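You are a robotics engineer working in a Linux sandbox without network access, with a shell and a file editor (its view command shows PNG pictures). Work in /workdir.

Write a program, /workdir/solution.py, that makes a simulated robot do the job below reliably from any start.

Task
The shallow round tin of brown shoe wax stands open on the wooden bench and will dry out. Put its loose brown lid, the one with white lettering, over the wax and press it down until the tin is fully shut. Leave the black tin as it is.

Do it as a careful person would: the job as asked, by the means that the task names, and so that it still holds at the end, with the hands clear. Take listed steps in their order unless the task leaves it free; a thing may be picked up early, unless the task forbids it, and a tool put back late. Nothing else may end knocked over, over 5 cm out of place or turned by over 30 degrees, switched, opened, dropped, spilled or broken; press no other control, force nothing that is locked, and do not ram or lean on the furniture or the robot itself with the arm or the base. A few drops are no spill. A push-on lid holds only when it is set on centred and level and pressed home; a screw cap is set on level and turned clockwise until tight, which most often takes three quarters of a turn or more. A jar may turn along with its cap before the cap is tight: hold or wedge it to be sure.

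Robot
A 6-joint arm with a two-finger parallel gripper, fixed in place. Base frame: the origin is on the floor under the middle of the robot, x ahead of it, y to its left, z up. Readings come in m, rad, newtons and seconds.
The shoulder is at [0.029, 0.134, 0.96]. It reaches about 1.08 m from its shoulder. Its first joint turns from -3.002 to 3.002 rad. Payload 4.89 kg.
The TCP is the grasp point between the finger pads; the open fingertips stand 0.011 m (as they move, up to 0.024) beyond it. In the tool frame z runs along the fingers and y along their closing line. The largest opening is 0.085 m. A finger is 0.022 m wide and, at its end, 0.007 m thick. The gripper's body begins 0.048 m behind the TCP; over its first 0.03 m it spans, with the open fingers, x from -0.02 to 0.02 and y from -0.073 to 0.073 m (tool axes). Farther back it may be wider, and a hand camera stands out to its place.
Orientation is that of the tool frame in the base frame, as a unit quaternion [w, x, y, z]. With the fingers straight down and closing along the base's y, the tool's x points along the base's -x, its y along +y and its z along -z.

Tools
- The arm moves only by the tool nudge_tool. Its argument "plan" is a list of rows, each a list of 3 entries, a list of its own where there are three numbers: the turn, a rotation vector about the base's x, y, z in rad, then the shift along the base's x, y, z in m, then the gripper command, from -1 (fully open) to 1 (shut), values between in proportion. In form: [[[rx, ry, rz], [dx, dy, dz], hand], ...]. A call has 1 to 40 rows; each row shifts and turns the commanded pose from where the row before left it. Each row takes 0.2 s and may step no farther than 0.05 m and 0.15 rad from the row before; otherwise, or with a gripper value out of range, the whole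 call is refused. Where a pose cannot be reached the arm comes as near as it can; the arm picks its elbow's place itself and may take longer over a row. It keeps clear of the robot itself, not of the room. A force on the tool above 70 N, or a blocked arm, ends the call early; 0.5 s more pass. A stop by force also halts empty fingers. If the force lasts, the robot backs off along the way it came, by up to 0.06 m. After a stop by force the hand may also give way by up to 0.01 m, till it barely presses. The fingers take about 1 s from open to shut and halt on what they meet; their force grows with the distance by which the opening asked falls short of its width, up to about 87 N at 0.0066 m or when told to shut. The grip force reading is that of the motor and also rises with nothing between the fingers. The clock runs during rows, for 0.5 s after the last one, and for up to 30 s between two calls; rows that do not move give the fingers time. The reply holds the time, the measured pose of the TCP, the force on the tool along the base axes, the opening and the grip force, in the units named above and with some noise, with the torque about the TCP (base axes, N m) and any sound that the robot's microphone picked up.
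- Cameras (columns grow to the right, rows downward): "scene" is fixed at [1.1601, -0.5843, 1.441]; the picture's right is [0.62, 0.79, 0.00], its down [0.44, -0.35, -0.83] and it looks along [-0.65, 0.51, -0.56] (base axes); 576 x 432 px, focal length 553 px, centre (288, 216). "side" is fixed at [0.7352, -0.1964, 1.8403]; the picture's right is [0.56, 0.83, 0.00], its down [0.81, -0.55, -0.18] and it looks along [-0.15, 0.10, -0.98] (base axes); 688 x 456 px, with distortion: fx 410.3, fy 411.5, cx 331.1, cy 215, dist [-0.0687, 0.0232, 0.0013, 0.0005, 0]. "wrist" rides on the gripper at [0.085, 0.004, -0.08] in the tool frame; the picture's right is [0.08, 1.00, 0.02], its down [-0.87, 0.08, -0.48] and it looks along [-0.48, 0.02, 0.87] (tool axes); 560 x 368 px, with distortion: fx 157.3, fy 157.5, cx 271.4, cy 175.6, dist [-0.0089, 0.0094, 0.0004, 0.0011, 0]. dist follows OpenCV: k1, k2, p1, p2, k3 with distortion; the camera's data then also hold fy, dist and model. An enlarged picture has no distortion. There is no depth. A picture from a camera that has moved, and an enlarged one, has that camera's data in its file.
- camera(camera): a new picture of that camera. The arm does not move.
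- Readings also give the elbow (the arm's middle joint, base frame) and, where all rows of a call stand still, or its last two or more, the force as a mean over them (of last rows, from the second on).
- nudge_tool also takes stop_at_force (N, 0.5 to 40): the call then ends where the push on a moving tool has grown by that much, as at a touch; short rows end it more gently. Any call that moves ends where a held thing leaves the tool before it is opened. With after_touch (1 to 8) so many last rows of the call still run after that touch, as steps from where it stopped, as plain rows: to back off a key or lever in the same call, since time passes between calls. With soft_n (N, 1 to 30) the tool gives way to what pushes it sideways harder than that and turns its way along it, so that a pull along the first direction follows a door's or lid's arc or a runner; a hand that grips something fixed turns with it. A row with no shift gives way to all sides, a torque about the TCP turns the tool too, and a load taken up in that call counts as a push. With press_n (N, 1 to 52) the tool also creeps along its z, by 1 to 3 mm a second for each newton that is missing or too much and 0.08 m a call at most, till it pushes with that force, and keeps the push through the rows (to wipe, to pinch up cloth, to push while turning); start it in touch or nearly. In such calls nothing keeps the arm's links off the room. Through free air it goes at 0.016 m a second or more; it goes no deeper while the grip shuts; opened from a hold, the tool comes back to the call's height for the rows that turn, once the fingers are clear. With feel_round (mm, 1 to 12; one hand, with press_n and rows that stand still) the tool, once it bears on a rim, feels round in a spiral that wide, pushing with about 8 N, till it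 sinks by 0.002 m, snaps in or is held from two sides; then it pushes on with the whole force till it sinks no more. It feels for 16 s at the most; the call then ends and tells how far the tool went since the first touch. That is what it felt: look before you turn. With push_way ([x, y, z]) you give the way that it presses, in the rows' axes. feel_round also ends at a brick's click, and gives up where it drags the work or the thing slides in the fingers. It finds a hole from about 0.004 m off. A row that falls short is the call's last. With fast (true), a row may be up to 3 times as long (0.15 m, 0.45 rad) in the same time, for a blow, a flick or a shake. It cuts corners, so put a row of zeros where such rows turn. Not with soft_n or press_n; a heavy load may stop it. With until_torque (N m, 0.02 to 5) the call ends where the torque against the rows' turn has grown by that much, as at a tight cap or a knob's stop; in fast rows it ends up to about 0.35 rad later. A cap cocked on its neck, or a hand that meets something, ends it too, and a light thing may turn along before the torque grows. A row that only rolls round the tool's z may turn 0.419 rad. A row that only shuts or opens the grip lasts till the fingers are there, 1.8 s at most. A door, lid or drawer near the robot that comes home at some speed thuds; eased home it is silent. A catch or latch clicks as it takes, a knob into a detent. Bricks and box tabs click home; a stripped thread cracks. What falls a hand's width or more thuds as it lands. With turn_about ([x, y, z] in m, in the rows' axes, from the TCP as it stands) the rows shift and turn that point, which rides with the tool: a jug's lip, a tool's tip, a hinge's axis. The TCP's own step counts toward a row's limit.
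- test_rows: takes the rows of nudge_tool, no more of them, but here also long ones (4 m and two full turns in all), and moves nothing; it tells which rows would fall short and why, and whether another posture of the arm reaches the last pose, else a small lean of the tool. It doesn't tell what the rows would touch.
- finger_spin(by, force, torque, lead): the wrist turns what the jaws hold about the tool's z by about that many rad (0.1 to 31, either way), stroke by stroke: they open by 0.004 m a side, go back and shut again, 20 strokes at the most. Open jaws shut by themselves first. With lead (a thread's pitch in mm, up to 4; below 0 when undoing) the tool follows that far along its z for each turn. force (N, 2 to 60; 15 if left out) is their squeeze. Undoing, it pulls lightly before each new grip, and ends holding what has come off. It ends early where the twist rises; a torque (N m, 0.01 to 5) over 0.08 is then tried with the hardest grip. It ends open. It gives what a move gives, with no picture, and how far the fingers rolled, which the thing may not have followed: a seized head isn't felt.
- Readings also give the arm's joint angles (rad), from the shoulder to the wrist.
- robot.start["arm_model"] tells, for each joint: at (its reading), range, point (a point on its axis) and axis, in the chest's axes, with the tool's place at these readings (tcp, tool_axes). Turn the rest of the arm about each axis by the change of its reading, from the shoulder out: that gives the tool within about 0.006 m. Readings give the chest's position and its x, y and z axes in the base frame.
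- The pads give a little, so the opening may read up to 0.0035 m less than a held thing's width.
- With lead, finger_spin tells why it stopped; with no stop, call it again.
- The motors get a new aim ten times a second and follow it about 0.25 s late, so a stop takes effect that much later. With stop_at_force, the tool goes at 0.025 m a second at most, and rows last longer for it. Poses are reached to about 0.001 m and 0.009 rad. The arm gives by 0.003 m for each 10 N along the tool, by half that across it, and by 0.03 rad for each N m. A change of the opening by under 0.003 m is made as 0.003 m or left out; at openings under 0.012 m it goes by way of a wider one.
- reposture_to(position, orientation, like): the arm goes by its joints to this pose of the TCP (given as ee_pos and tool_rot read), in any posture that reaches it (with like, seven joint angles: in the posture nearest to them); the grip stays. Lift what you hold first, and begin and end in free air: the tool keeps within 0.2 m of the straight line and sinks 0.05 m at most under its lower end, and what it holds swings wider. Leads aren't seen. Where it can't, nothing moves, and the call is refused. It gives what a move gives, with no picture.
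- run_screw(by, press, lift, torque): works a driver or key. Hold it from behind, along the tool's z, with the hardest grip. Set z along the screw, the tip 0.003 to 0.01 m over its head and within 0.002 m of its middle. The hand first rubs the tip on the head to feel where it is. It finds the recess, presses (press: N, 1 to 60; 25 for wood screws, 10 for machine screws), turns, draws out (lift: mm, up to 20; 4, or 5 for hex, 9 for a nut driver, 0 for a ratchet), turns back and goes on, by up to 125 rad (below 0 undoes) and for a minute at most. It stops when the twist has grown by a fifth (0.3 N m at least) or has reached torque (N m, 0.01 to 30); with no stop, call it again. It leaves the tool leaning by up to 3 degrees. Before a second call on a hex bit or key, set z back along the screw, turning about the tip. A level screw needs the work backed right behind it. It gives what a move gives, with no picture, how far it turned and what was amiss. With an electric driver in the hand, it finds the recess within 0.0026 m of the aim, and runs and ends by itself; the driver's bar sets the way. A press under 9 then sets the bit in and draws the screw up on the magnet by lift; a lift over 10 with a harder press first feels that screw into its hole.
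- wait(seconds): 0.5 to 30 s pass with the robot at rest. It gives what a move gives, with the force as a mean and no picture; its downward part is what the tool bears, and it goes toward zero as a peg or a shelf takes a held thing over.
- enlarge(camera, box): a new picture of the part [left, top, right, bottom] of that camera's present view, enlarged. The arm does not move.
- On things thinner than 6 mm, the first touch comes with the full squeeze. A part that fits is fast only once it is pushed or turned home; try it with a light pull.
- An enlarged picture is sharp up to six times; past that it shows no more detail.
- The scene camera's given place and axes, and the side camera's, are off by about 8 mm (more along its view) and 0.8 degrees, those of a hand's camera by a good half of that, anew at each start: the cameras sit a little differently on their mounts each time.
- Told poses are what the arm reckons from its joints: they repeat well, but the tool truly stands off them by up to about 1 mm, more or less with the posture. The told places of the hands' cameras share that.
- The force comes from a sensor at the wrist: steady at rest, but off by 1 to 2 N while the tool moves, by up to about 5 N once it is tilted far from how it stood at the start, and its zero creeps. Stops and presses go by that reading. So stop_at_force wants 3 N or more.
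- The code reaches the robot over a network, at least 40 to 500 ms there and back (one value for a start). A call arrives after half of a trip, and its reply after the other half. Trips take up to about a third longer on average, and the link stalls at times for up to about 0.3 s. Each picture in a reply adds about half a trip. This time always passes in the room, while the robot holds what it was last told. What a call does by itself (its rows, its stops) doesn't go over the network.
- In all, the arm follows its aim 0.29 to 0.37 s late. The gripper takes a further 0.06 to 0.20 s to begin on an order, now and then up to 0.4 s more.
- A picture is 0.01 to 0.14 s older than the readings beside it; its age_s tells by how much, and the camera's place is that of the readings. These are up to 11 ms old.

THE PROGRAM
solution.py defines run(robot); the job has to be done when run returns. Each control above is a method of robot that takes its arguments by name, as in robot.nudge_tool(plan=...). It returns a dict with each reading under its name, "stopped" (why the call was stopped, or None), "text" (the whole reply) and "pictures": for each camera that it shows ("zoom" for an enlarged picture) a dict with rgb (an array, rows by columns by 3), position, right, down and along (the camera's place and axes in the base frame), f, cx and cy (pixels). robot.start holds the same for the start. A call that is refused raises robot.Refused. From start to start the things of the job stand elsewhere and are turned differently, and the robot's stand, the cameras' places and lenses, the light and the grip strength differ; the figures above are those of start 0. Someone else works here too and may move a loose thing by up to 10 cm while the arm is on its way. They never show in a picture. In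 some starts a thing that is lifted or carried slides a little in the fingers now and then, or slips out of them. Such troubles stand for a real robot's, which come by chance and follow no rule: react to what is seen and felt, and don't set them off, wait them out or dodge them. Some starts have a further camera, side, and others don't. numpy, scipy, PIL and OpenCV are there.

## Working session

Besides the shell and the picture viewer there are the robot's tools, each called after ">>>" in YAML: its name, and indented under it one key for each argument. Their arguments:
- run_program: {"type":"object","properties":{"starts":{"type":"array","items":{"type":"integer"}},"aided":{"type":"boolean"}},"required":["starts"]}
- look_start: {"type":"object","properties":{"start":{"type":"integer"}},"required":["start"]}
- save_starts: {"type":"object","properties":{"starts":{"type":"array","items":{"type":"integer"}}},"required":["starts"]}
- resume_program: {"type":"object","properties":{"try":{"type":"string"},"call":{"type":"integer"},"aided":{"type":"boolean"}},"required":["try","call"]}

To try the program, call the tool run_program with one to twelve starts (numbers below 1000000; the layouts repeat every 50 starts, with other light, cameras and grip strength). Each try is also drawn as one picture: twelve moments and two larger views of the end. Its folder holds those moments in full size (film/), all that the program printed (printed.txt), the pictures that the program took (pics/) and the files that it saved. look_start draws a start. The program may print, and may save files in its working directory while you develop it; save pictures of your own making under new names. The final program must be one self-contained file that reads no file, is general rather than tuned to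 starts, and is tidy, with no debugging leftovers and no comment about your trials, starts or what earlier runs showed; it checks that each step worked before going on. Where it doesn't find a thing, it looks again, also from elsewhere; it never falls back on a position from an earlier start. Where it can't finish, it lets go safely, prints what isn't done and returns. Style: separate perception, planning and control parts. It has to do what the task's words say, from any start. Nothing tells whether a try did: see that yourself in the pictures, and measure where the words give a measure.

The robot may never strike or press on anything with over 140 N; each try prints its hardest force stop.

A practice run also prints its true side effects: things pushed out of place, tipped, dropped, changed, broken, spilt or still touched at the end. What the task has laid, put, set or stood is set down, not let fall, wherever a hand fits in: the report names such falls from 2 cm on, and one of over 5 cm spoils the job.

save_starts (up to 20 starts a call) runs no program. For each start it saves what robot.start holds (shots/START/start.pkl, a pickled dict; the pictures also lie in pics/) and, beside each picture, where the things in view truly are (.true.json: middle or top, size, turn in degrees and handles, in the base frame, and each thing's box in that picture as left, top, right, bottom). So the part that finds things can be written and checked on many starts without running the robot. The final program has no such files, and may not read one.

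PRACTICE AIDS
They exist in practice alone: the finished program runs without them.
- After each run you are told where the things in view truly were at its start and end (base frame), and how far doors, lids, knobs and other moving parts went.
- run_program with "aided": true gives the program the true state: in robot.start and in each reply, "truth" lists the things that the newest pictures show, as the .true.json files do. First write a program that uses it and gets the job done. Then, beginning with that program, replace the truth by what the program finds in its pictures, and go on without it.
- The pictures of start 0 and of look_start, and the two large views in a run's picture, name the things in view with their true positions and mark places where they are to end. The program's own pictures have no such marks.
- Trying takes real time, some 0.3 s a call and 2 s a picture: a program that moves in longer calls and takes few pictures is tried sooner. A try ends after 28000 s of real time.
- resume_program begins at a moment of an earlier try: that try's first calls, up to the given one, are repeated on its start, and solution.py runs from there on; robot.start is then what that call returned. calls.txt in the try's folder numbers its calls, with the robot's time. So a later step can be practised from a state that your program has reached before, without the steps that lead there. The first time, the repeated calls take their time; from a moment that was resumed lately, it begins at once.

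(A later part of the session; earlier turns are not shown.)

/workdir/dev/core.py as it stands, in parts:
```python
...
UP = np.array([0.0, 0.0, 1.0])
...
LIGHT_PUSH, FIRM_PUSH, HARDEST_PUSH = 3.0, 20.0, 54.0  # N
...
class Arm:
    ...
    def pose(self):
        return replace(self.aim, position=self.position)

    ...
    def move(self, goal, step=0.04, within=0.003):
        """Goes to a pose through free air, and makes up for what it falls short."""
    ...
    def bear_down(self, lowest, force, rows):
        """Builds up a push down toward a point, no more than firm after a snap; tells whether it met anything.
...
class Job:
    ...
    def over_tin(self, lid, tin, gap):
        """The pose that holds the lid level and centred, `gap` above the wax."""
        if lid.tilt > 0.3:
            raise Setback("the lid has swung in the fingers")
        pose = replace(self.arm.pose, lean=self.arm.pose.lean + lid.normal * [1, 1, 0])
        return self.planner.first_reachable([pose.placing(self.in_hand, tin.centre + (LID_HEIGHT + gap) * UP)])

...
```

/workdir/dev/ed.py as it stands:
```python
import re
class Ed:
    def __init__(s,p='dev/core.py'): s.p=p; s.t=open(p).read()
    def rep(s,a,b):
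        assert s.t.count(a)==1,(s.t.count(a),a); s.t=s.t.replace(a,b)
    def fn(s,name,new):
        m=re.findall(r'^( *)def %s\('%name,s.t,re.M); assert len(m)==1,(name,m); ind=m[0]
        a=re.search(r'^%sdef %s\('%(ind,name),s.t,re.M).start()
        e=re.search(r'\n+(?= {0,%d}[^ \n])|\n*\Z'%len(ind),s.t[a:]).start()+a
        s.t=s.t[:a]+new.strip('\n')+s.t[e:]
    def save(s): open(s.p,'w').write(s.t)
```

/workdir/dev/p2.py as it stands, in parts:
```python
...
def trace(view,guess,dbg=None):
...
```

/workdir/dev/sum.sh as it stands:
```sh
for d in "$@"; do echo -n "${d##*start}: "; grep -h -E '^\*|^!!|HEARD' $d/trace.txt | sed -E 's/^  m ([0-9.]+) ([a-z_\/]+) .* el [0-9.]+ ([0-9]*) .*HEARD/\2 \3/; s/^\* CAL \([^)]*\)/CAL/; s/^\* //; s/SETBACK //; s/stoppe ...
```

```bash
cd /workdir && cat > dev/lat.py <<'EOF'
import pickle,sys,glob,numpy as np,os
rows=[]
for pat in sys.argv[1:]:
  for d in sorted(glob.glob(pat)):
    if not os.path.exists(d+'/log.pkl'): continue
    L=[l for l in open(d+'/trace.txt') if l.startswith('  m ')]
    log,_=pickle.load(open(d+'/log.pkl','rb'))
    mv=[(i,k,r) for i,(n,k,r) in enumerate(log) if 'ee_pos' in r and n!='start']
    prev=None; n=0
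    for l,(i,k,r) in zip(L,mv):
        who=l.split()[2]
        if who=='set_on' and prev is not None:
            sh=np.sum([row[1] for row in k['plan']],0)
            if sh[2]<-0.004:
                goal=np.array(prev['ee_pos'])+sh; ee=np.array(r['ee_pos'])
                rad=(ee-[0.029,0.134,0])[:2]; R=np.linalg.norm(rad); rad/=R; tan=np.array([-rad[1],rad[0]])
                m=(ee-goal)*1000
                rows.append((d[5:],R,1000*sh[:2]@rad,1000*sh[:2]@tan,1000*sh[2],m[:2]@rad,m[:2]@tan,m[2]))
        prev=r
for r in rows: print('%-14s R %.2f asked %5.1f %5.1f %5.1f miss %5.1f %5.1f %5.1f'%r)
a=np.array([r[1:] for r in rows]); print(a.mean(0).round(2),a.std(0).round(2))
EOF
python3 dev/lat.py 'runs/047*' 'runs/048*' 'runs/049*' 'runs/055*' | tail -60
```

```text
047_start1     R 0.99 asked   0.1  -0.4 -10.0 miss   0.4   0.1   0.0
047_start14    R 1.05 asked  -0.2  -0.6  -9.6 miss  -0.6   0.2   0.2
047_start212   R 0.86 asked  -0.4  -0.3 -10.2 miss  -0.5   0.2  -0.2
047_start224   R 0.91 asked  -1.4  -0.7  -5.1 miss   0.1  -0.6  -0.0
047_start227   R 0.78 asked  -0.2   0.3 -10.0 miss  -0.4   0.2  -0.3
047_start36    R 0.98 asked   0.1   0.2  -9.1 miss   0.7   0.6   0.1
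047_start48    R 0.94 asked   0.5   0.3 -10.1 miss   0.8   0.1  -0.4
047_start49    R 1.08 asked  -0.7   1.0 -10.1 miss  -0.3   0.1  -0.1
048_start1     R 0.92 asked  -0.4  -0.4 -10.6 miss  -0.6  -1.0   0.1
048_start14    R 1.05 asked  -0.1   0.1  -9.6 miss  -0.0  -0.2   0.9
048_start15    R 1.03 asked   0.6   0.4  -9.3 miss   0.6  -0.3  -0.2
048_start205   R 0.91 asked  -0.1  -0.3 -10.2 miss   0.5  -0.5   0.0
048_start212   R 0.86 asked  -0.0   0.3  -9.6 miss   0.2  -0.4   0.5
048_start22    R 0.78 asked   0.4  -0.4 -10.9 miss   0.9   0.2   0.1
048_start224   R 0.91 asked   0.1  -0.6  -9.8 miss  -0.5  -1.1   0.3
048_start227   R 0.78 asked   0.1   0.3  -9.9 miss  -0.5   0.1   0.2
048_start36    R 0.98 asked   0.2   0.1  -9.7 miss   0.2   0.0  -0.3
048_start48    R 0.94 asked  -0.1  -0.3 -10.0 miss  -0.6  -0.3   0.1
048_start49    R 1.12 asked   0.3   0.6  -9.7 miss   0.3   0.6   0.9
048_start99    R 1.08 asked   0.2  -0.5  -9.2 miss   0.1   0.4  -0.3
055_start19    R 0.85 asked  -0.1  -0.3  -9.5 miss  -0.4  -0.5  -0.2
055_start19    R 0.85 asked   0.3  -0.9 -10.5 miss  -0.2  -0.4  -0.1
055_start19    R 0.83 asked   0.4  -0.6 -10.3 miss   0.6  -1.0  -0.4
055_start19    R 0.82 asked   0.6   0.1  -9.7 miss  -0.4  -0.2  -0.1
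055_start19    R 0.82 asked   0.0  -0.5 -10.3 miss   0.0   0.1   0.2
055_start19    R 0.81 asked  -0.9  -0.2 -10.6 miss   0.2  -0.2  -0.3
055_start248   R 0.99 asked   0.4   0.5  -9.9 miss   0.7  -0.2  -0.6
055_start248   R 0.99 asked  -0.1   0.1  -9.9 miss   0.1  -0.3  -0.3
055_start248   R 0.96 asked   0.1  -0.1  -9.9 miss   1.1   0.1   0.6
055_start248   R 0.96 asked  -0.6  -0.4 -10.4 miss   0.2  -0.7   6.4
055_start248   R 0.95 asked   0.7  -0.7 -10.9 miss  -0.1  -0.0  -0.8
055_start248   R 0.94 asked   0.5  -0.4 -10.3 miss   0.4   0.1  -0.6
055_start26    R 0.78 asked   0.6  -0.1 -10.5 miss   0.5  -0.0   0.3
055_start26    R 0.79 asked  -0.4  -0.3 -10.1 miss   0.2  -0.8   0.1
055_start26    R 0.77 asked  -0.4   0.0 -10.4 miss  -0.5  -0.3  -0.1
055_start26    R 0.77 asked  -0.0  -0.4  -9.6 miss   0.1  -0.8   0.0
055_start26    R 0.76 asked   0.8  -0.4  -9.6 miss   0.5   0.1  -0.1
055_start28    R 1.03 asked   0.4  -0.9 -10.6 miss   0.3  -0.1   0.1
055_start28    R 1.06 asked   0.7   0.8  -9.3 miss   0.4   0.6   0.1
055_start28    R 1.05 asked   0.4   0.2 -10.0 miss   0.6  -0.5  -0.4
055_start28    R 1.06 asked  -0.3  -0.2 -10.7 miss  -1.0   0.6   0.4
055_start28    R 1.07 asked   0.0   0.1 -10.3 miss   0.1  -0.6   0.4
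055_start28    R 1.08 asked  -0.2  -0.3 -10.3 miss   0.0  -0.9   0.1
055_start322   R 0.72 asked   0.4   0.0  -9.9 miss  -0.2  -0.1  -0.2
055_start322   R 0.74 asked   0.2   0.3 -10.2 miss  -0.6   0.1   0.2
055_start322   R 0.74 asked   0.6  -0.1  -9.9 miss   0.8  -0.0   0.8
055_start322   R 0.75 asked   0.7  -0.1  -9.5 miss   0.3   0.1   0.8
055_start322   R 0.77 asked   0.1  -0.2  -9.9 miss  -0.1  -0.5   0.3
055_start322   R 0.78 asked   0.4   0.2  -9.8 miss   0.4  -0.2   0.9
[ 0.91  0.09 -0.11 -9.91  0.09 -0.17  0.19] [0.12 0.44 0.41 0.82 0.47 0.43 0.98]
```

```bash
cd /workdir && python3 - <<'EOF'
import sys; sys.path.insert(0,'dev')
from ed import Ed
e=Ed()
e.rep('''            pose = self.over_tin(lid, tin, 0.004)
            arm.move(pose, 0.01, within=0.0015)
            touched = arm.bear_down(pose.position - 0.009 * UP, LIGHT_PUSH, rows=1)
''','''            pose = self.over_tin(lid, tin, HOVER_GAP)
            arm.move(pose, 0.004, within=0.0005)
            touched = arm.bear_down(pose.position - (HOVER_GAP + 0.005) * UP, LIGHT_PUSH, rows=1)
''')
e.rep('''SQUEEZE = 0.01 ''','''HOVER_GAP = 0.007  # from here the lid goes down in small steps, lest the arm sway and shove the tin
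SQUEEZE = 0.01 ''')
e.save()
EOF
cat dev/core.py dev/wrap.py > solution.py
```

```text
(no output)
```

>>> run_program:
  starts: [422,248,22,48,227,14,224,205,49,322,1,28]
  aided: true

```text
start 422: the program ran to its end; ended at 103 s after 71 calls; force stops 0; side effects: none; picture: runs/061_start422/film.png
truly, at the start (base frame, m): shoe wax tin middle [0.751, 0.439, 0.888], turned 44.0 degrees; wax tin lid middle [0.654, 0.336, 0.884], turned -45.0 degrees
truly, at the end (base frame, m): shoe wax tin middle [0.752, 0.439, 0.888], turned 44.0 degrees; wax tin lid middle [0.752, 0.439, 0.9], turned 39.0 degrees; flannel middle [0.918, 0.485, 0.883], its own corners [[0.775, 0.5, 0.883], [0.898, 0.346, 0.883], [1.054, 0.469, 0.884], [0.93, 0.623, 0.883]], 100% lying open; checked napkin middle [0.716, 0.752, 0.88], its own corners [[0.532, 0.745, 0.88], [0.724, 0.569, 0.881], [0.9, 0.76, 0.88], [0.709, 0.936, 0.88]], 100% lying open; wax tin lid middle [0.446, 0.614, 0.9], turned -46.0 degrees; shoe wax tin middle [0.446, 0.614, 0.888], turned -46.0 degrees; dosing cup middle [1.008, 0.664, 0.911], turned -82.0 degrees; sponge middle [1.081, 0.55, 0.896]; scrubbing brush middle [1.052, 0.237, 0.9], turned -58.0 degrees; soap cube middle [1.142, 0.292, 0.913], turned 35.0 degrees
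The brown tin is shut.

start 248: the program ran to its end; ended at 96 s after 84 calls; force stops 0; side effects: none; picture: runs/061_start248/film.png
truly, at the start (base frame, m): shoe wax tin middle [0.709, -0.513, 0.88], turned -60.0 degrees
truly, at the end (base frame, m): shoe wax tin middle [0.795, -0.547, 0.88], turned -56.0 degrees; wax tin lid middle [0.795, -0.547, 0.892], turned -68.0 degrees; wax tin lid middle [0.801, -0.338, 0.892], turned -96.0 degrees; shoe wax tin middle [0.801, -0.338, 0.88], turned -96.0 degrees; checked napkin middle [1.073, -0.509, 0.872], its own corners [[0.952, -0.371, 0.872], [0.936, -0.63, 0.873], [1.195, -0.646, 0.872], [1.211, -0.387, 0.872]], 100% lying open; flannel middle [0.994, -0.834, 0.875], its own corners [[0.915, -0.714, 0.875], [0.873, -0.906, 0.875], [1.067, -0.949, 0.876], [1.108, -0.756, 0.875]], 100% lying open
The brown tin is shut.

start 22: the program ran to its end; ended at 136 s after 129 calls; force stops 0; side effects: none; picture: runs/061_start22/film.png
truly, at the start (base frame, m): shoe wax tin middle [0.751, 0.439, 0.888], turned 44.0 degrees; wax tin lid middle [0.446, 0.614, 0.9], turned -46.0 degrees; shoe wax tin middle [0.446, 0.614, 0.888], turned -46.0 degrees; wax tin lid middle [0.654, 0.336, 0.884], turned -45.0 degrees
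truly, at the end (base frame, m): shoe wax tin middle [0.751, 0.439, 0.888], turned 44.0 degrees; wax tin lid middle [0.751, 0.439, 0.9], turned 127.0 degrees; flannel middle [0.918, 0.485, 0.883], its own corners [[0.775, 0.5, 0.883], [0.898, 0.346, 0.883], [1.054, 0.469, 0.884], [0.93, 0.623, 0.883]], 100% lying open; checked napkin middle [0.716, 0.752, 0.88], its own corners [[0.532, 0.745, 0.88], [0.724, 0.569, 0.881], [0.9, 0.76, 0.88], [0.709, 0.936, 0.88]], 100% lying open; wax tin lid middle [0.446, 0.614, 0.9], turned -46.0 degrees; shoe wax tin middle [0.446, 0.614, 0.888], turned -46.0 degrees; sponge middle [1.081, 0.55, 0.896]; scrubbing brush middle [1.052, 0.237, 0.9], turned -58.0 degrees; soap cube middle [1.142, 0.292, 0.913], turned 35.0 degrees
The brown tin is shut.

start 48: the program ran to its end; ended at 90 s after 71 calls; force stops 0; side effects: none; picture: runs/061_start48/film.png
truly, at the start (base frame, m): shoe wax tin middle [0.708, -0.514, 0.88], turned -60.0 degrees
truly, at the end (base frame, m): shoe wax tin middle [0.709, -0.514, 0.88], turned -60.0 degrees; wax tin lid middle [0.709, -0.514, 0.892], turned -64.0 degrees; wax tin lid middle [0.801, -0.338, 0.892], turned -96.0 degrees; shoe wax tin middle [0.801, -0.338, 0.88], turned -96.0 degrees
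The brown tin is shut.

start 227: the program ran to its end; ended at 78 s after 69 calls; force stops 0; side effects: none; picture: runs/061_start227/film.png
truly, at the start (base frame, m): shoe wax tin middle [0.787, -0.041, 0.886], turned -108.0 degrees; wax tin lid middle [0.835, -0.202, 0.882], turned -77.0 degrees; wax tin lid middle [0.855, 0.128, 0.898], turned -84.0 degrees; shoe wax tin middle [0.855, 0.128, 0.886], turned -84.0 degrees
truly, at the end (base frame, m): shoe wax tin middle [0.786, -0.041, 0.886], turned -108.0 degrees; wax tin lid middle [0.786, -0.041, 0.898], turned -58.0 degrees; wax tin lid middle [0.855, 0.128, 0.898], turned -84.0 degrees; shoe wax tin middle [0.855, 0.128, 0.886], turned -84.0 degrees; tea towel middle [1.113, 0.162, 0.879], its own corners [[0.969, 0.338, 0.884], [1.007, -0.013, 0.882], [1.237, -0.007, 0.882], [1.2, 0.346, 0.879]], 100% lying open
The brown tin is shut.

start 14: the program ran to its end; ended at 109 s after 70 calls; force stops 0; side effects: none; picture: runs/061_start14/film.png
truly, at the start (base frame, m): shoe wax tin middle [0.95, -0.358, 0.892], turned -165.0 degrees
truly, at the end (base frame, m): shoe wax tin middle [0.95, -0.358, 0.892], turned -165.0 degrees; wax tin lid middle [0.95, -0.358, 0.904], turned -77.0 degrees; checked napkin middle [1.167, -0.384, 0.885], its own corners [[1.037, -0.254, 0.885], [1.038, -0.514, 0.885], [1.298, -0.514, 0.885], [1.297, -0.254, 0.885]], 100% lying open; wax tin lid middle [0.895, -0.03, 0.904], turned -93.0 degrees; shoe wax tin middle [0.895, -0.03, 0.892], turned -93.0 degrees; flannel middle [1.108, -0.714, 0.887], its own corners [[1.022, -0.599, 0.887], [0.993, -0.793, 0.887], [1.189, -0.824, 0.888], [1.218, -0.629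, 0.887]], 100% lying open; tea towel middle [1.156, -0.016, 0.885], its own corners [[1.04, 0.179, 0.89], [1.025, -0.174, 0.888], [1.253, -0.202, 0.888], [1.27, 0.152, 0.885]], 100% lying open
The brown tin is shut.

start 224: the program ran to its end; ended at 73 s after 69 calls; force stops 0; side effects: none; picture: runs/061_start224/film.png
truly, at the start (base frame, m): shoe wax tin middle [0.86, -0.244, 0.894], turned 66.0 degrees
truly, at the end (base frame, m): shoe wax tin middle [0.86, -0.244, 0.894], turned 66.0 degrees; wax tin lid middle [0.86, -0.244, 0.906], turned -90.0 degrees; wax tin lid middle [0.836, -0.036, 0.906], turned -91.0 degrees; shoe wax tin middle [0.836, -0.036, 0.894], turned -91.0 degrees; checked napkin middle [1.123, -0.372, 0.886], its own corners [[0.988, -0.247, 0.886], [0.999, -0.507, 0.886], [1.259, -0.496, 0.886], [1.247, -0.236, 0.886]], 100% lying open; tea towel middle [1.096, -0.005, 0.887], its own corners [[0.973, 0.186, 0.891], [0.972, -0.168, 0.889], [1.201, -0.187, 0.889], [1.203, 0.168, 0.886]], 100% lying open
The brown tin is shut.

start 205: the program ran to its end; ended at 88 s after 64 calls; force stops 0; side effects: none; picture: runs/061_start205/film.png
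truly, at the start (base frame, m): shoe wax tin middle [0.839, -0.271, 0.886], turned 9.0 degrees; wax tin lid middle [0.8, -0.452, 0.882], turned -94.0 degrees; wax tin lid middle [0.839, -0.132, 0.898], turned -86.0 degrees; shoe wax tin middle [0.839, -0.132, 0.886], turned -86.0 degrees
truly, at the end (base frame, m): shoe wax tin middle [0.839, -0.271, 0.886], turned 9.0 degrees; wax tin lid middle [0.839, -0.271, 0.898], turned -82.0 degrees; wax tin lid middle [0.839, -0.132, 0.898], turned -86.0 degrees; shoe wax tin middle [0.839, -0.132, 0.886], turned -86.0 degrees; checked napkin middle [1.138, -0.259, 0.878], its own corners [[0.993, -0.145, 0.878], [1.024, -0.403, 0.878], [1.282, -0.373, 0.878], [1.252, -0.115, 0.878]], 100% lying open; flannel middle [1.117, -0.593, 0.881], its own corners [[1.018, -0.489, 0.881], [1.011, -0.686, 0.881], [1.209, -0.694, 0.882], [1.216, -0.497, 0.88]], 100% lying open
The brown tin is shut.

start 49: the program ran to its end; ended at 88 s after 77 calls; force stops 0; side effects: none; picture: runs/061_start49/film.png
truly, at the start (base frame, m): shoe wax tin middle [0.91, -0.494, 0.879], turned 41.0 degrees
truly, at the end (base frame, m): shoe wax tin middle [0.911, -0.495, 0.879], turned 41.0 degrees; wax tin lid middle [0.911, -0.495, 0.891], turned -91.0 degrees; flannel middle [1.119, -0.638, 0.874], its own corners [[1.024, -0.53, 0.874], [1.011, -0.727, 0.874], [1.209, -0.741, 0.875], [1.222, -0.545, 0.874]], 100% lying open; checked napkin middle [1.151, -0.304, 0.871], its own corners [[1.011, -0.186, 0.871], [1.033, -0.445, 0.871], [1.292, -0.423, 0.871], [1.27, -0.164, 0.871]], 100% lying open; wax tin lid middle [0.854, -0.094, 0.891], turned -88.0 degrees; shoe wax tin middle [0.854, -0.094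, 0.879], turned -88.0 degrees; scrubbing brush middle [1.043, -0.868, 0.891], turned -109.0 degrees
The brown tin is shut.

start 322: the program ran to its end; ended at 119 s after 73 calls; force stops 0; side effects: none; picture: runs/061_start322/film.png
truly, at the start (base frame, m): shoe wax tin middle [0.751, 0.439, 0.888], turned 44.0 degrees; wax tin lid middle [0.654, 0.336, 0.884], turned -45.0 degrees; wax tin lid middle [0.446, 0.614, 0.9], turned -46.0 degrees; shoe wax tin middle [0.446, 0.614, 0.888], turned -46.0 degrees
truly, at the end (base frame, m): shoe wax tin middle [0.751, 0.439, 0.888], turned 44.0 degrees; wax tin lid middle [0.751, 0.439, 0.9], turned -129.0 degrees; flannel middle [0.918, 0.485, 0.883], its own corners [[0.775, 0.5, 0.883], [0.898, 0.346, 0.883], [1.054, 0.469, 0.884], [0.93, 0.623, 0.883]], 100% lying open; checked napkin middle [0.716, 0.752, 0.88], its own corners [[0.532, 0.745, 0.88], [0.724, 0.569, 0.881], [0.9, 0.76, 0.88], [0.709, 0.936, 0.88]], 100% lying open; wax tin lid middle [0.446, 0.614, 0.9], turned -46.0 degrees; shoe wax tin middle [0.446, 0.614, 0.888], turned -46.0 degrees; sponge middle [1.081, 0.55, 0.896]; scrubbing brush middle [1.052, 0.237, 0.9], turned -58.0 degrees; soap cube middle [1.142, 0.292, 0.913], turned 35.0 degrees
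The brown tin is shut.

start 1: the program ran to its end; ended at 93 s after 80 calls; force stops 0; side effects: none; picture: runs/061_start1/film.png
truly, at the start (base frame, m): shoe wax tin middle [0.79, -0.389, 0.887], turned -44.0 degrees
truly, at the end (base frame, m): shoe wax tin middle [0.789, -0.388, 0.887], turned -44.0 degrees; wax tin lid middle [0.789, -0.388, 0.899], turned -66.0 degrees; wax tin lid middle [0.854, -0.264, 0.899], turned -92.0 degrees; shoe wax tin middle [0.854, -0.264, 0.887], turned -92.0 degrees; checked napkin middle [1.142, -0.35, 0.879], its own corners [[1.009, -0.223, 0.879], [1.015, -0.483, 0.879], [1.275, -0.477, 0.879], [1.269, -0.217, 0.879]], 100% lying open; flannel middle [1.089, -0.681, 0.882], its own corners [[1.001, -0.568, 0.882], [0.976, -0.763, 0.882], [1.172, -0.79, 0.883], [1.197, -0.594, 0.882]], 100% lying open
The brown tin is shut.

start 28: the program ran to its end; ended at 88 s after 71 calls; force stops 0; side effects: none; picture: runs/061_start28/film.png
truly, at the start (base frame, m): shoe wax tin middle [0.85, -0.56, 0.879], turned -38.0 degrees; wax tin lid middle [0.712, -0.589, 0.875], turned -102.0 degrees; wax tin lid middle [0.8, -0.27, 0.891], turned -95.0 degrees; shoe wax tin middle [0.8, -0.27, 0.879], turned -95.0 degrees
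truly, at the end (base frame, m): shoe wax tin middle [0.851, -0.56, 0.879], turned -38.0 degrees; wax tin lid middle [0.851, -0.56, 0.891], turned -95.0 degrees; wax tin lid middle [0.8, -0.27, 0.891], turned -95.0 degrees; shoe wax tin middle [0.8, -0.27, 0.879], turned -95.0 degrees; checked napkin middle [1.076, -0.438, 0.871], its own corners [[0.951, -0.303, 0.871], [0.941, -0.563, 0.871], [1.201, -0.572, 0.871], [1.211, -0.313, 0.871]], 100% lying open; flannel middle [1.004, -0.765, 0.874], its own corners [[0.922, -0.647, 0.874], [0.886, -0.84, 0.874], [1.08, -0.878, 0.875], [1.117, -0.685, 0.874]], 100% lying open; dosing cup middle [1.165, -0.686, 0.902], turned -147.0 degrees
The brown tin is shut.
```

```bash
cd /workdir && bash dev/sum.sh runs/061*; cat > dev/tinmove.py <<'EOF'
import pickle,sys,glob,numpy as np,os
for pat in sys.argv[1:]:
  for d in sorted(glob.glob(pat)):
    if not os.path.exists(d+'/log.pkl'): continue
    L=[l for l in open(d+'/trace.txt') if l.startswith('  m ')]
    log,_=pickle.load(open(d+'/log.pkl','rb'))
    mv=[(i,k,r) for i,(n,k,r) in enumerate(log) if 'ee_pos' in r and n!='start']
    out=[]
    for l,(i,k,r) in zip(L,mv):
        if l.split()[2].startswith('set_on'):
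            ee=np.array(r['ee_pos']); t={x['name'][-3:]:np.array(x['centre'])*1000 for x in r.get('truth',[]) if 'wax' in x.get('name','') and np.hypot(*(np.array(x['centre'])-ee)[:2])<0.04}
            if len(t)==2:
                if not out: t0=t['tin']
                s='%d,%d,%d'%tuple(np.round(t['lid']-t['tin']))+('[T%d,%d]'%tuple(np.round(t['tin']-t0)[:2]) if np.any(abs(t['tin']-t0)>0.5) else '')
                t0=t['tin']; out.append(s)
    print(d[5:],' '.join(out))
EOF
python3 dev/tinmove.py 'runs/061*'; grep set_on runs/061_start422/trace.txt | cut -c1-150;  grep set_on runs/061_start1/trace.txt | cut -c1-150
```

```text
1: CAL r 34.94 misfit 0.15;GRASP lean 15.0;BESIDE shown 1.00 off -0.14 turn 0.34 t 0.09;press_home  snap;
14: CAL r 34.83 misfit 0.11;GRASP lean 20.0;BESIDE shown 1.00 off -0.04 turn 0.04 t 0.02;press_home  snap;
205: CAL r 34.96 misfit 0.13;GRASP lean 0.0;BESIDE shown 1.00 off 0.01 turn 0.21 t 0.12;press_home  snap;
22: CAL r 34.87 misfit 0.15;GRASP lean 0.0 spin -0.00;BESIDE shown 1.00 off -0.02 turn 1.03 t 0.11;!! carry_to_tin a move was cut short ( 11: the held thing left the tool; the commanded pose ;GRASP lean 0.0 spin -0.00;BESIDE shown 1.00 off 0.01 turn 1.01 t 0.11;!! check_seat the lid does not ride on the tin's rim;GRASP lean 0.0;BESIDE shown 1.00 off 0.01 turn 0.98 t 0.11;press_home  snap;
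224: CAL r 34.88 misfit 0.12;GRASP lean 0.0;BESIDE shown 1.00 off 0.00 turn 0.16 t 0.11;press_home  snap;
227: CAL r 34.91 misfit 0.11;GRASP lean 0.0;BESIDE shown 1.00 off 0.01 turn 0.34 t 0.11;press_home  snap;
248: CAL r 34.96 misfit 0.15;GRASP lean 7.5 spin -0.00;BESIDE shown 1.00 off -0.10 turn 0.43 t 0.03;!! carry_to_tin a move was cut short ( 5: the held thing left the tool; the commanded pose i;GRASP lean 7.5 spin -0.00;BESIDE shown 1.00 off -0.08 turn 0.42 t 0.03;press_home  snap;
28: CAL r 34.90 misfit 0.14;GRASP lean 20.0 spin -0.00;BESIDE shown 1.00 off -0.02 turn 0.12 t 0.02;press_home  snap;
322: CAL r 34.74 misfit 0.18;GRASP lean 0.0 spin -0.00;BESIDE shown 1.00 off 0.02 turn 4.81 t 0.11;press_home  snap;
422: CAL r 34.85 misfit 0.11;GRASP lean 0.0 spin -0.00;BESIDE shown 1.00 off 0.03 turn 1.45 t 0.11;press_home  snap;
48: CAL r 34.94 misfit 0.08;GRASP lean 7.5;BESIDE shown 1.00 off -0.06 turn 0.53 t 0.11;press_home  snap;
49: CAL r 34.92 misfit 0.11;GRASP lean 25.0;BESIDE shown 1.00 off -0.01 turn -0.02 t 0.02;press_home  snap;
061_start1 0,1,25 -1,0,18 0,1,17 -1,1,18 -1,1,17 -1,1,16 0,0,15[T-1,1] 0,1,14 0,0,13 0,0,13 0,0,13 0,1,13 0,0,13
061_start14 0,0,26 0,0,19 0,0,18 0,0,17 0,0,16 0,0,15 0,0,14 0,0,14 0,0,14 0,0,14 0,0,14 0,0,14
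061_start205 0,0,25 0,0,17 0,0,16 0,0,15 0,0,14 0,0,13 0,0,13 0,0,13 0,0,13 0,0,13
061_start22 0,0,27 0,0,20 0,0,18 0,0,18 0,0,17 0,0,16 0,0,14 0,0,14 0,0,14 0,0,14 0,0,14 0,0,14 -1,0,25 1,0,20 0,0,19 -1,0,20 -1,0,19 -1,0,18 -1,0,17 -1,0,16 -1,0,15 -1,0,14 0,0,14 0,0,14 0,0,14 0,0,14
061_start224 0,0,25 1,0,18 1,0,17 0,0,17 0,0,17 0,0,16 0,0,15 0,0,14 0,0,13 0,0,13 0,0,13 0,0,13 0,0,13
061_start227 0,0,25 -1,0,19 -1,0,17 -1,0,16 0,0,15[T-1,0] 0,0,14 0,0,14 0,0,13 0,0,13 0,0,14 0,0,13
061_start248 1,0,26 0,0,19 1,0,18 0,-1,19 0,0,18 0,0,16 0,0,15 0,0,15 0,0,14 0,0,14 0,0,14 0,0,14 1,-1,14
061_start28 1,0,26 1,0,18 1,0,17 1,0,16 1,0,15 1,0,14 1,0,13 1,0,13 1,0,13 0,0,13 0,0,13
061_start322 1,0,26 0,-1,19 0,0,19 0,0,18 0,0,17 0,0,16 0,0,15 0,0,14 0,0,14 0,0,14 0,0,13 0,0,14 0,0,14
061_start422 0,-1,26 1,0,19 -1,-1,19 1,0,18 1,0,17 1,0,16 1,0,15 1,0,14 1,0,14 1,0,14 1,0,14 0,0,14
061_start48 0,0,26 0,0,19 -1,1,19 0,0,18 0,0,18 0,0,17 0,0,16 0,0,15 0,0,14 0,0,14 0,0,14 0,0,14[T0,1] 0,0,14
061_start49 1,0,25 0,0,19 0,0,18 0,0,17 0,0,17 0,0,16 0,0,15 0,0,14 0,0,13 0,0,13 0,0,13 1,0,13
  m 54.0 set_on (751.6 437.6 926.2) F [-0.9, -0.1, 0.6] o 0.0769 70.6 el 0.901   
 see 39 set_on/held_lid wrist (751.8 438.0 917.5) -> ('lid', '(751.9 437.9 918.4)', 0.0, 'tool', '(0.1 0.4 7.8)')
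  m 56.3 set_on (752.6 438.3 919.1) F [-0.9, 0.8, 1.2] o 0.0769 71.0 el 0.89   
  m 57.7 set_on (750.9 437.7 918.8) F [-0.7, 1.0, 0.4] o 0.0769 71.2 el 0.897   
  m 59.0 set_on (752.4 438.2 918.4) F [-0.4, 0.2, 0.5] o 0.0769 70.9 el 0.908   
  m 60.2 set_on (752.5 438.1 917.5) F [-0.8, 0.1, 0.3] o 0.0769 71.0 el 0.909   
  m 61.4 set_on (752.2 438.1 916.7) F [-0.5, 0.2, 0.5] o 0.0769 71.4 el 0.911   
  m 62.5 set_on (752.8 438.3 915.4) F [-0.8, 0.6, 1.0] o 0.0769 70.8 el 0.913   
  m 63.8 set_on (752.5 438.3 914.5) F [-0.4, -0.1, 0.7] o 0.0769 71.0 el 0.915   
  m 64.9 set_on (752.4 438.3 914.0) F [-0.1, 0.7, 2.3] o 0.0769 70.8 el 0.915   
  m 66.1 set_on (752.4 438.4 913.9) F [-0.4, 0.7, 4.4] o 0.0769 70.8 el 0.913   
  m 67.5 set_on (752.4 438.3 914.0) F [-0.2, 0.4, 1.4] o 0.0769 71.1 el 0.915   
 see 50 set_on/held_lid wrist (752.7 438.6 906.2) -> ('lid', '(752.5 438.7 905.7)', 0.0, 'tool', '(0.3 0.3 8.3)')
  m 69.9 set_on/release (752.4 438.3 914.1) F [-0.4, 0.3, 0.6] o 0.0851 0.0 el 0.915   
  m 47.7 set_on (792.0 -388.3 926.1) F [-0.1, -0.6, -0.5] o 0.0768 86.6 el 1.152   
 see 44 set_on/held_lid wrist (790.3 -387.7 916.0) -> ('lid', '(790.6 -387.8 916.7)', 0.0, 'tool', '(-3.8 -0.3 8.7)')
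  m 49.5 set_on (790.4 -388.9 918.9) F [-0.6, 0.8, 0.0] o 0.0768 86.3 el 1.175   
  m 50.6 set_on (791.9 -388.3 917.8) F [-0.7, -0.6, -0.1] o 0.0768 86.6 el 1.171   
  m 51.8 set_on (791.1 -387.9 919.1) F [-0.1, 0.1, 0.0] o 0.0768 86.2 el 1.164   
  m 52.7 set_on (790.9 -387.8 917.8) F [-0.2, 0.1, -0.4] o 0.0768 86.4 el 1.166   
  m 53.6 set_on (791.3 -387.7 916.9) F [0.0, -0.3, 0.1] o 0.0768 86.4 el 1.168   
  m 54.6 set_on (791.3 -387.9 915.7) F [-0.1, -0.5, -0.6] o 0.0768 86.8 el 1.168   
  m 55.5 set_on (791.1 -387.6 914.9) F [-0.5, -0.1, -0.6] o 0.0768 86.3 el 1.169   
  m 56.5 set_on (791.1 -387.7 914.3) F [-0.8, -0.5, 0.4] o 0.0768 86.4 el 1.171   
  m 57.4 set_on (791.1 -387.7 914.3) F [-0.9, -0.1, 2.0] o 0.0768 86.5 el 1.171   
  m 58.3 set_on (791.0 -387.7 914.1) F [-0.7, -0.1, 3.8] o 0.0768 87.1 el 1.175   
  m 59.5 set_on (790.8 -387.6 914.3) F [-0.8, 0.2, 0.6] o 0.0768 86.8 el 1.171   
 see 56 set_on/held_lid wrist (789.4 -387.1 904.9) -> ('lid', '(789.6 -387.0 904.7)', 0.0, 'tool', '(-3.7 -0.4 8.9)')
  m 61.4 set_on/release (791.0 -387.7 913.2) F [-0.3, -0.3, 0.7] o 0.0852 0.0 el 1.173   
```

```bash
cd /workdir && grep -E "^ see|SETBACK" runs/061_start22/trace.txt | grep -v None | cut -c1-170 | tail -32; cat > dev/lat2.py <<'EOF'
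import pickle,sys,glob,numpy as np,os
for pat in sys.argv[1:]:
  rows=[]
  for d in sorted(glob.glob(pat)):
    if not os.path.exists(d+'/log.pkl'): continue
    L=[l for l in open(d+'/trace.txt') if l.startswith('  m ')]
    log,_=pickle.load(open(d+'/log.pkl','rb'))
    mv=[(i,k,r) for i,(n,k,r) in enumerate(log) if 'ee_pos' in r and n!='start']
    prev=None; goal=None
    for l,(i,k,r) in zip(L,mv):
        who=l.split()[2]
        if who=='set_on' and prev is not None:
            sh=np.sum([row[1] for row in k['plan']],0)
            if sh[2]<-0.004: goal=np.array(prev['ee_pos'])+sh; seq=[]
            if goal is not None:
                if r['ft_force'][2]>1.9:
                    rows.append(seq[-2] if len(seq)>1 else seq[-1]); goal=None
                else: seq.append(1000*(np.array(r['ee_pos'])-goal)[:2])
        else: goal=None
        prev=r
  a=np.hypot(*np.array(rows).T); print(pat,len(a),np.sort(a).round(1), 'rms',np.sqrt((a**2).mean()).round(2))
EOF
python3 dev/lat2.py 'runs/04[789]*' 'runs/055*' 'runs/061*'
```

```text
 see 7 calibrate/search wrist (654.1 332.5 900.0) -> ('lid', '(657.5 335.9 878.5)', 0.0, 'tool', '(14.1 0.4 152.0)')
 see 8 calibrate/search wrist (742.1 426.5 900.0) -> ('tin', '(755.3 440.4 884.8)', 0.0, 'tool', '(-120.3 49.5 145.4)')
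 see 21 look/locate wrist (653.5 335.9 888.3) -> ('lid', '(653.3 335.7 887.3)', 0.0, 'tool', '(15.5 0.5 81.1)')
 see 23 look wrist (657.4 340.0 896.3) -> ('lid', '(653.3 335.7 887.3)', 0.0, 'tool', '(15.5 0.6 81.1)')
 see 25 look/locate wrist (755.3 440.4 884.8) -> ('tin', '(750.6 438.5 894.6)', 0.0, 'tool', '(9.2 -1.7 70.0)')
 see 27 look/locate wrist (653.3 335.7 887.3) -> ('lid', '(653.2 335.8 887.2)', 0.0, 'tool', '(15.7 -0.4 80.8)')
 see 29 pick_up wrist (653.2 335.8 887.2) -> ('lid', '(653.1 335.5 887.5)', 0.0, 'tool', '(-1.1 0.3 36.7)')
 see 35 pick_up/held_lid wrist (652.6 336.6 915.6) -> ('lid', '(652.8 336.3 915.7)', 0.0, 'tool', '(0.2 -0.1 7.7)')
!! SETBACK carry_to_tin a move was cut short (stopped in row 11: the held thing left the tool; the commanded pose 
 see 40 look/locate wrist (652.8 336.3 915.7) -> ('lid', '(673.7 361.6 888.0)', 0.0, 'tool', '(46.8 -6.0 108.1)')
 see 42 look wrist (677.2 364.6 896.3) -> ('lid', '(673.6 361.5 887.6)', 0.0, 'tool', '(46.7 -6.0 108.4)')
 see 45 look/locate wrist (750.6 438.5 894.6) -> ('tin', '(750.7 438.5 894.8)', 0.0, 'tool', '(15.8 0.9 79.1)')
 see 47 look/locate wrist (673.6 361.5 887.6) -> ('lid', '(673.3 361.4 887.3)', 0.0, 'tool', '(13.8 -1.2 81.3)')
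 see 49 pick_up wrist (673.3 361.4 887.3) -> ('lid', '(673.1 361.4 887.5)', 0.0, 'tool', '(-0.5 0.3 35.8)')
 see 55 pick_up/held_lid wrist (672.1 362.7 916.2) -> ('lid', '(672.3 362.1 915.8)', 0.0, 'tool', '(-0.3 -0.4 8.2)')
 see 57 carry_to_tin wrist (750.7 438.5 896.3) -> ('tin', '(750.9 438.8 895.9)', 0.0, 'tool', '(61.1 86.0 28.3)')
 see 58 carry_to_tin/held_lid wrist (676.5 363.4 915.8) -> ('lid', '(676.9 363.3 916.1)', 0.0, 'tool', '(-0.4 0.0 7.9)')
 see 60 set_on/held_lid wrist (750.8 438.5 918.0) -> ('lid', '(750.7 438.6 917.9)', 0.0, 'tool', '(-0.3 -0.1 8.0)')
 see 71 set_on/held_lid wrist (750.7 438.6 904.7) -> ('lid', '(750.6 438.9 905.0)', 0.0, 'tool', '(-0.0 -0.1 7.7)')
 see 75 locate wrist (750.6 438.9 905.0) -> ('lid', '(750.7 439.1 904.6)', 0.0, 'tool', '(14.8 -0.4 80.6)')
!! SETBACK check_seat the lid does not ride on the tin's rim
 see 79 look/locate wrist (750.7 439.1 904.6) -> ('lid', '(750.6 439.1 904.6)', 0.0, 'tool', '(14.8 -0.4 80.5)')
 see 81 look/locate wrist (750.6 439.1 904.6) -> ('lid', '(751.1 439.2 904.8)', 0.0, 'tool', '(16.8 95.5 79.7)')
 see 84 look wrist (753.1 433.3 896.3) -> ('lid', '(751.2 439.2 905.0)', 0.0, 'tool', '(16.9 95.5 79.5)')
 see 86 pick_up wrist (751.1 439.2 904.8) -> ('lid', '(750.4 439.1 905.0)', 0.0, 'tool', '(-0.1 -1.4 36.4)')
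 see 91 pick_up/held_lid wrist (749.4 439.0 916.7) -> ('lid', '(748.9 438.6 917.1)', 0.0, 'tool', '(-1.2 -0.4 7.3)')
 see 93 carry_to_tin wrist (750.8 438.7 896.3) -> ('tin', '(750.6 439.1 895.8)', 0.0, 'tool', '(60.8 84.7 28.9)')
 see 94 carry_to_tin/held_lid wrist (677.2 363.6 917.2) -> ('lid', '(677.8 363.4 916.6)', 0.0, 'tool', '(-1.5 0.2 7.9)')
 see 96 set_on/held_lid wrist (750.1 438.8 917.2) -> ('lid', '(750.0 438.5 916.4)', 0.0, 'tool', '(-1.7 0.0 8.6)')
 see 109 set_on/held_lid wrist (750.5 438.6 905.3) -> ('lid', '(750.4 438.9 905.4)', 0.0, 'tool', '(-1.4 -0.0 8.5)')
 see 113 locate wrist (750.4 438.9 905.4) -> ('lid', '(750.3 439.1 905.1)', 0.0, 'tool', '(14.6 0.5 79.5)')
 see 129 press_home/locate wrist (750.3 439.1 905.1) -> ('lid', '(750.6 439.3 903.6)', 0.0, 'tool', '(15.4 0.1 81.4)')
runs/04[789]* 19 [0.3 0.3 0.4 0.5 0.5 0.5 0.6 0.6 0.6 0.6 0.6 0.6 0.7 0.7 0.7 0.7 0.9 0.9
 1. ] rms 0.64
runs/055* 27 [0.1 0.1 0.2 0.2 0.2 0.2 0.3 0.3 0.3 0.3 0.4 0.4 0.4 0.5 0.5 0.5 0.5 0.6
 0.6 0.7 0.7 0.7 0.9 0.9 1.1 1.1 1.1] rms 0.6
runs/061* 13 [0.1 0.1 0.1 0.2 0.4 0.4 0.4 0.5 0.5 0.5 0.7 0.7 1.1] rms 0.51
```

```bash
cd /workdir && cp dev/core.py dev/final_v11.py && cp dev/core.py solution.py && awk 'length>120' solution.py | wc -l; python3 -m pyflakes solution.py 2>&1 | head; python3 -c "import ast;ast.parse(open('solution.py').read())"; grep -n -E 'open\(|pickle|truth|print\(' solution.py
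```

```text
0
python3.13: No module named pyflakes
962:    print(f"Not done: the brown tin is not shut, as {problem}." if problem else "The brown tin is shut.")
```

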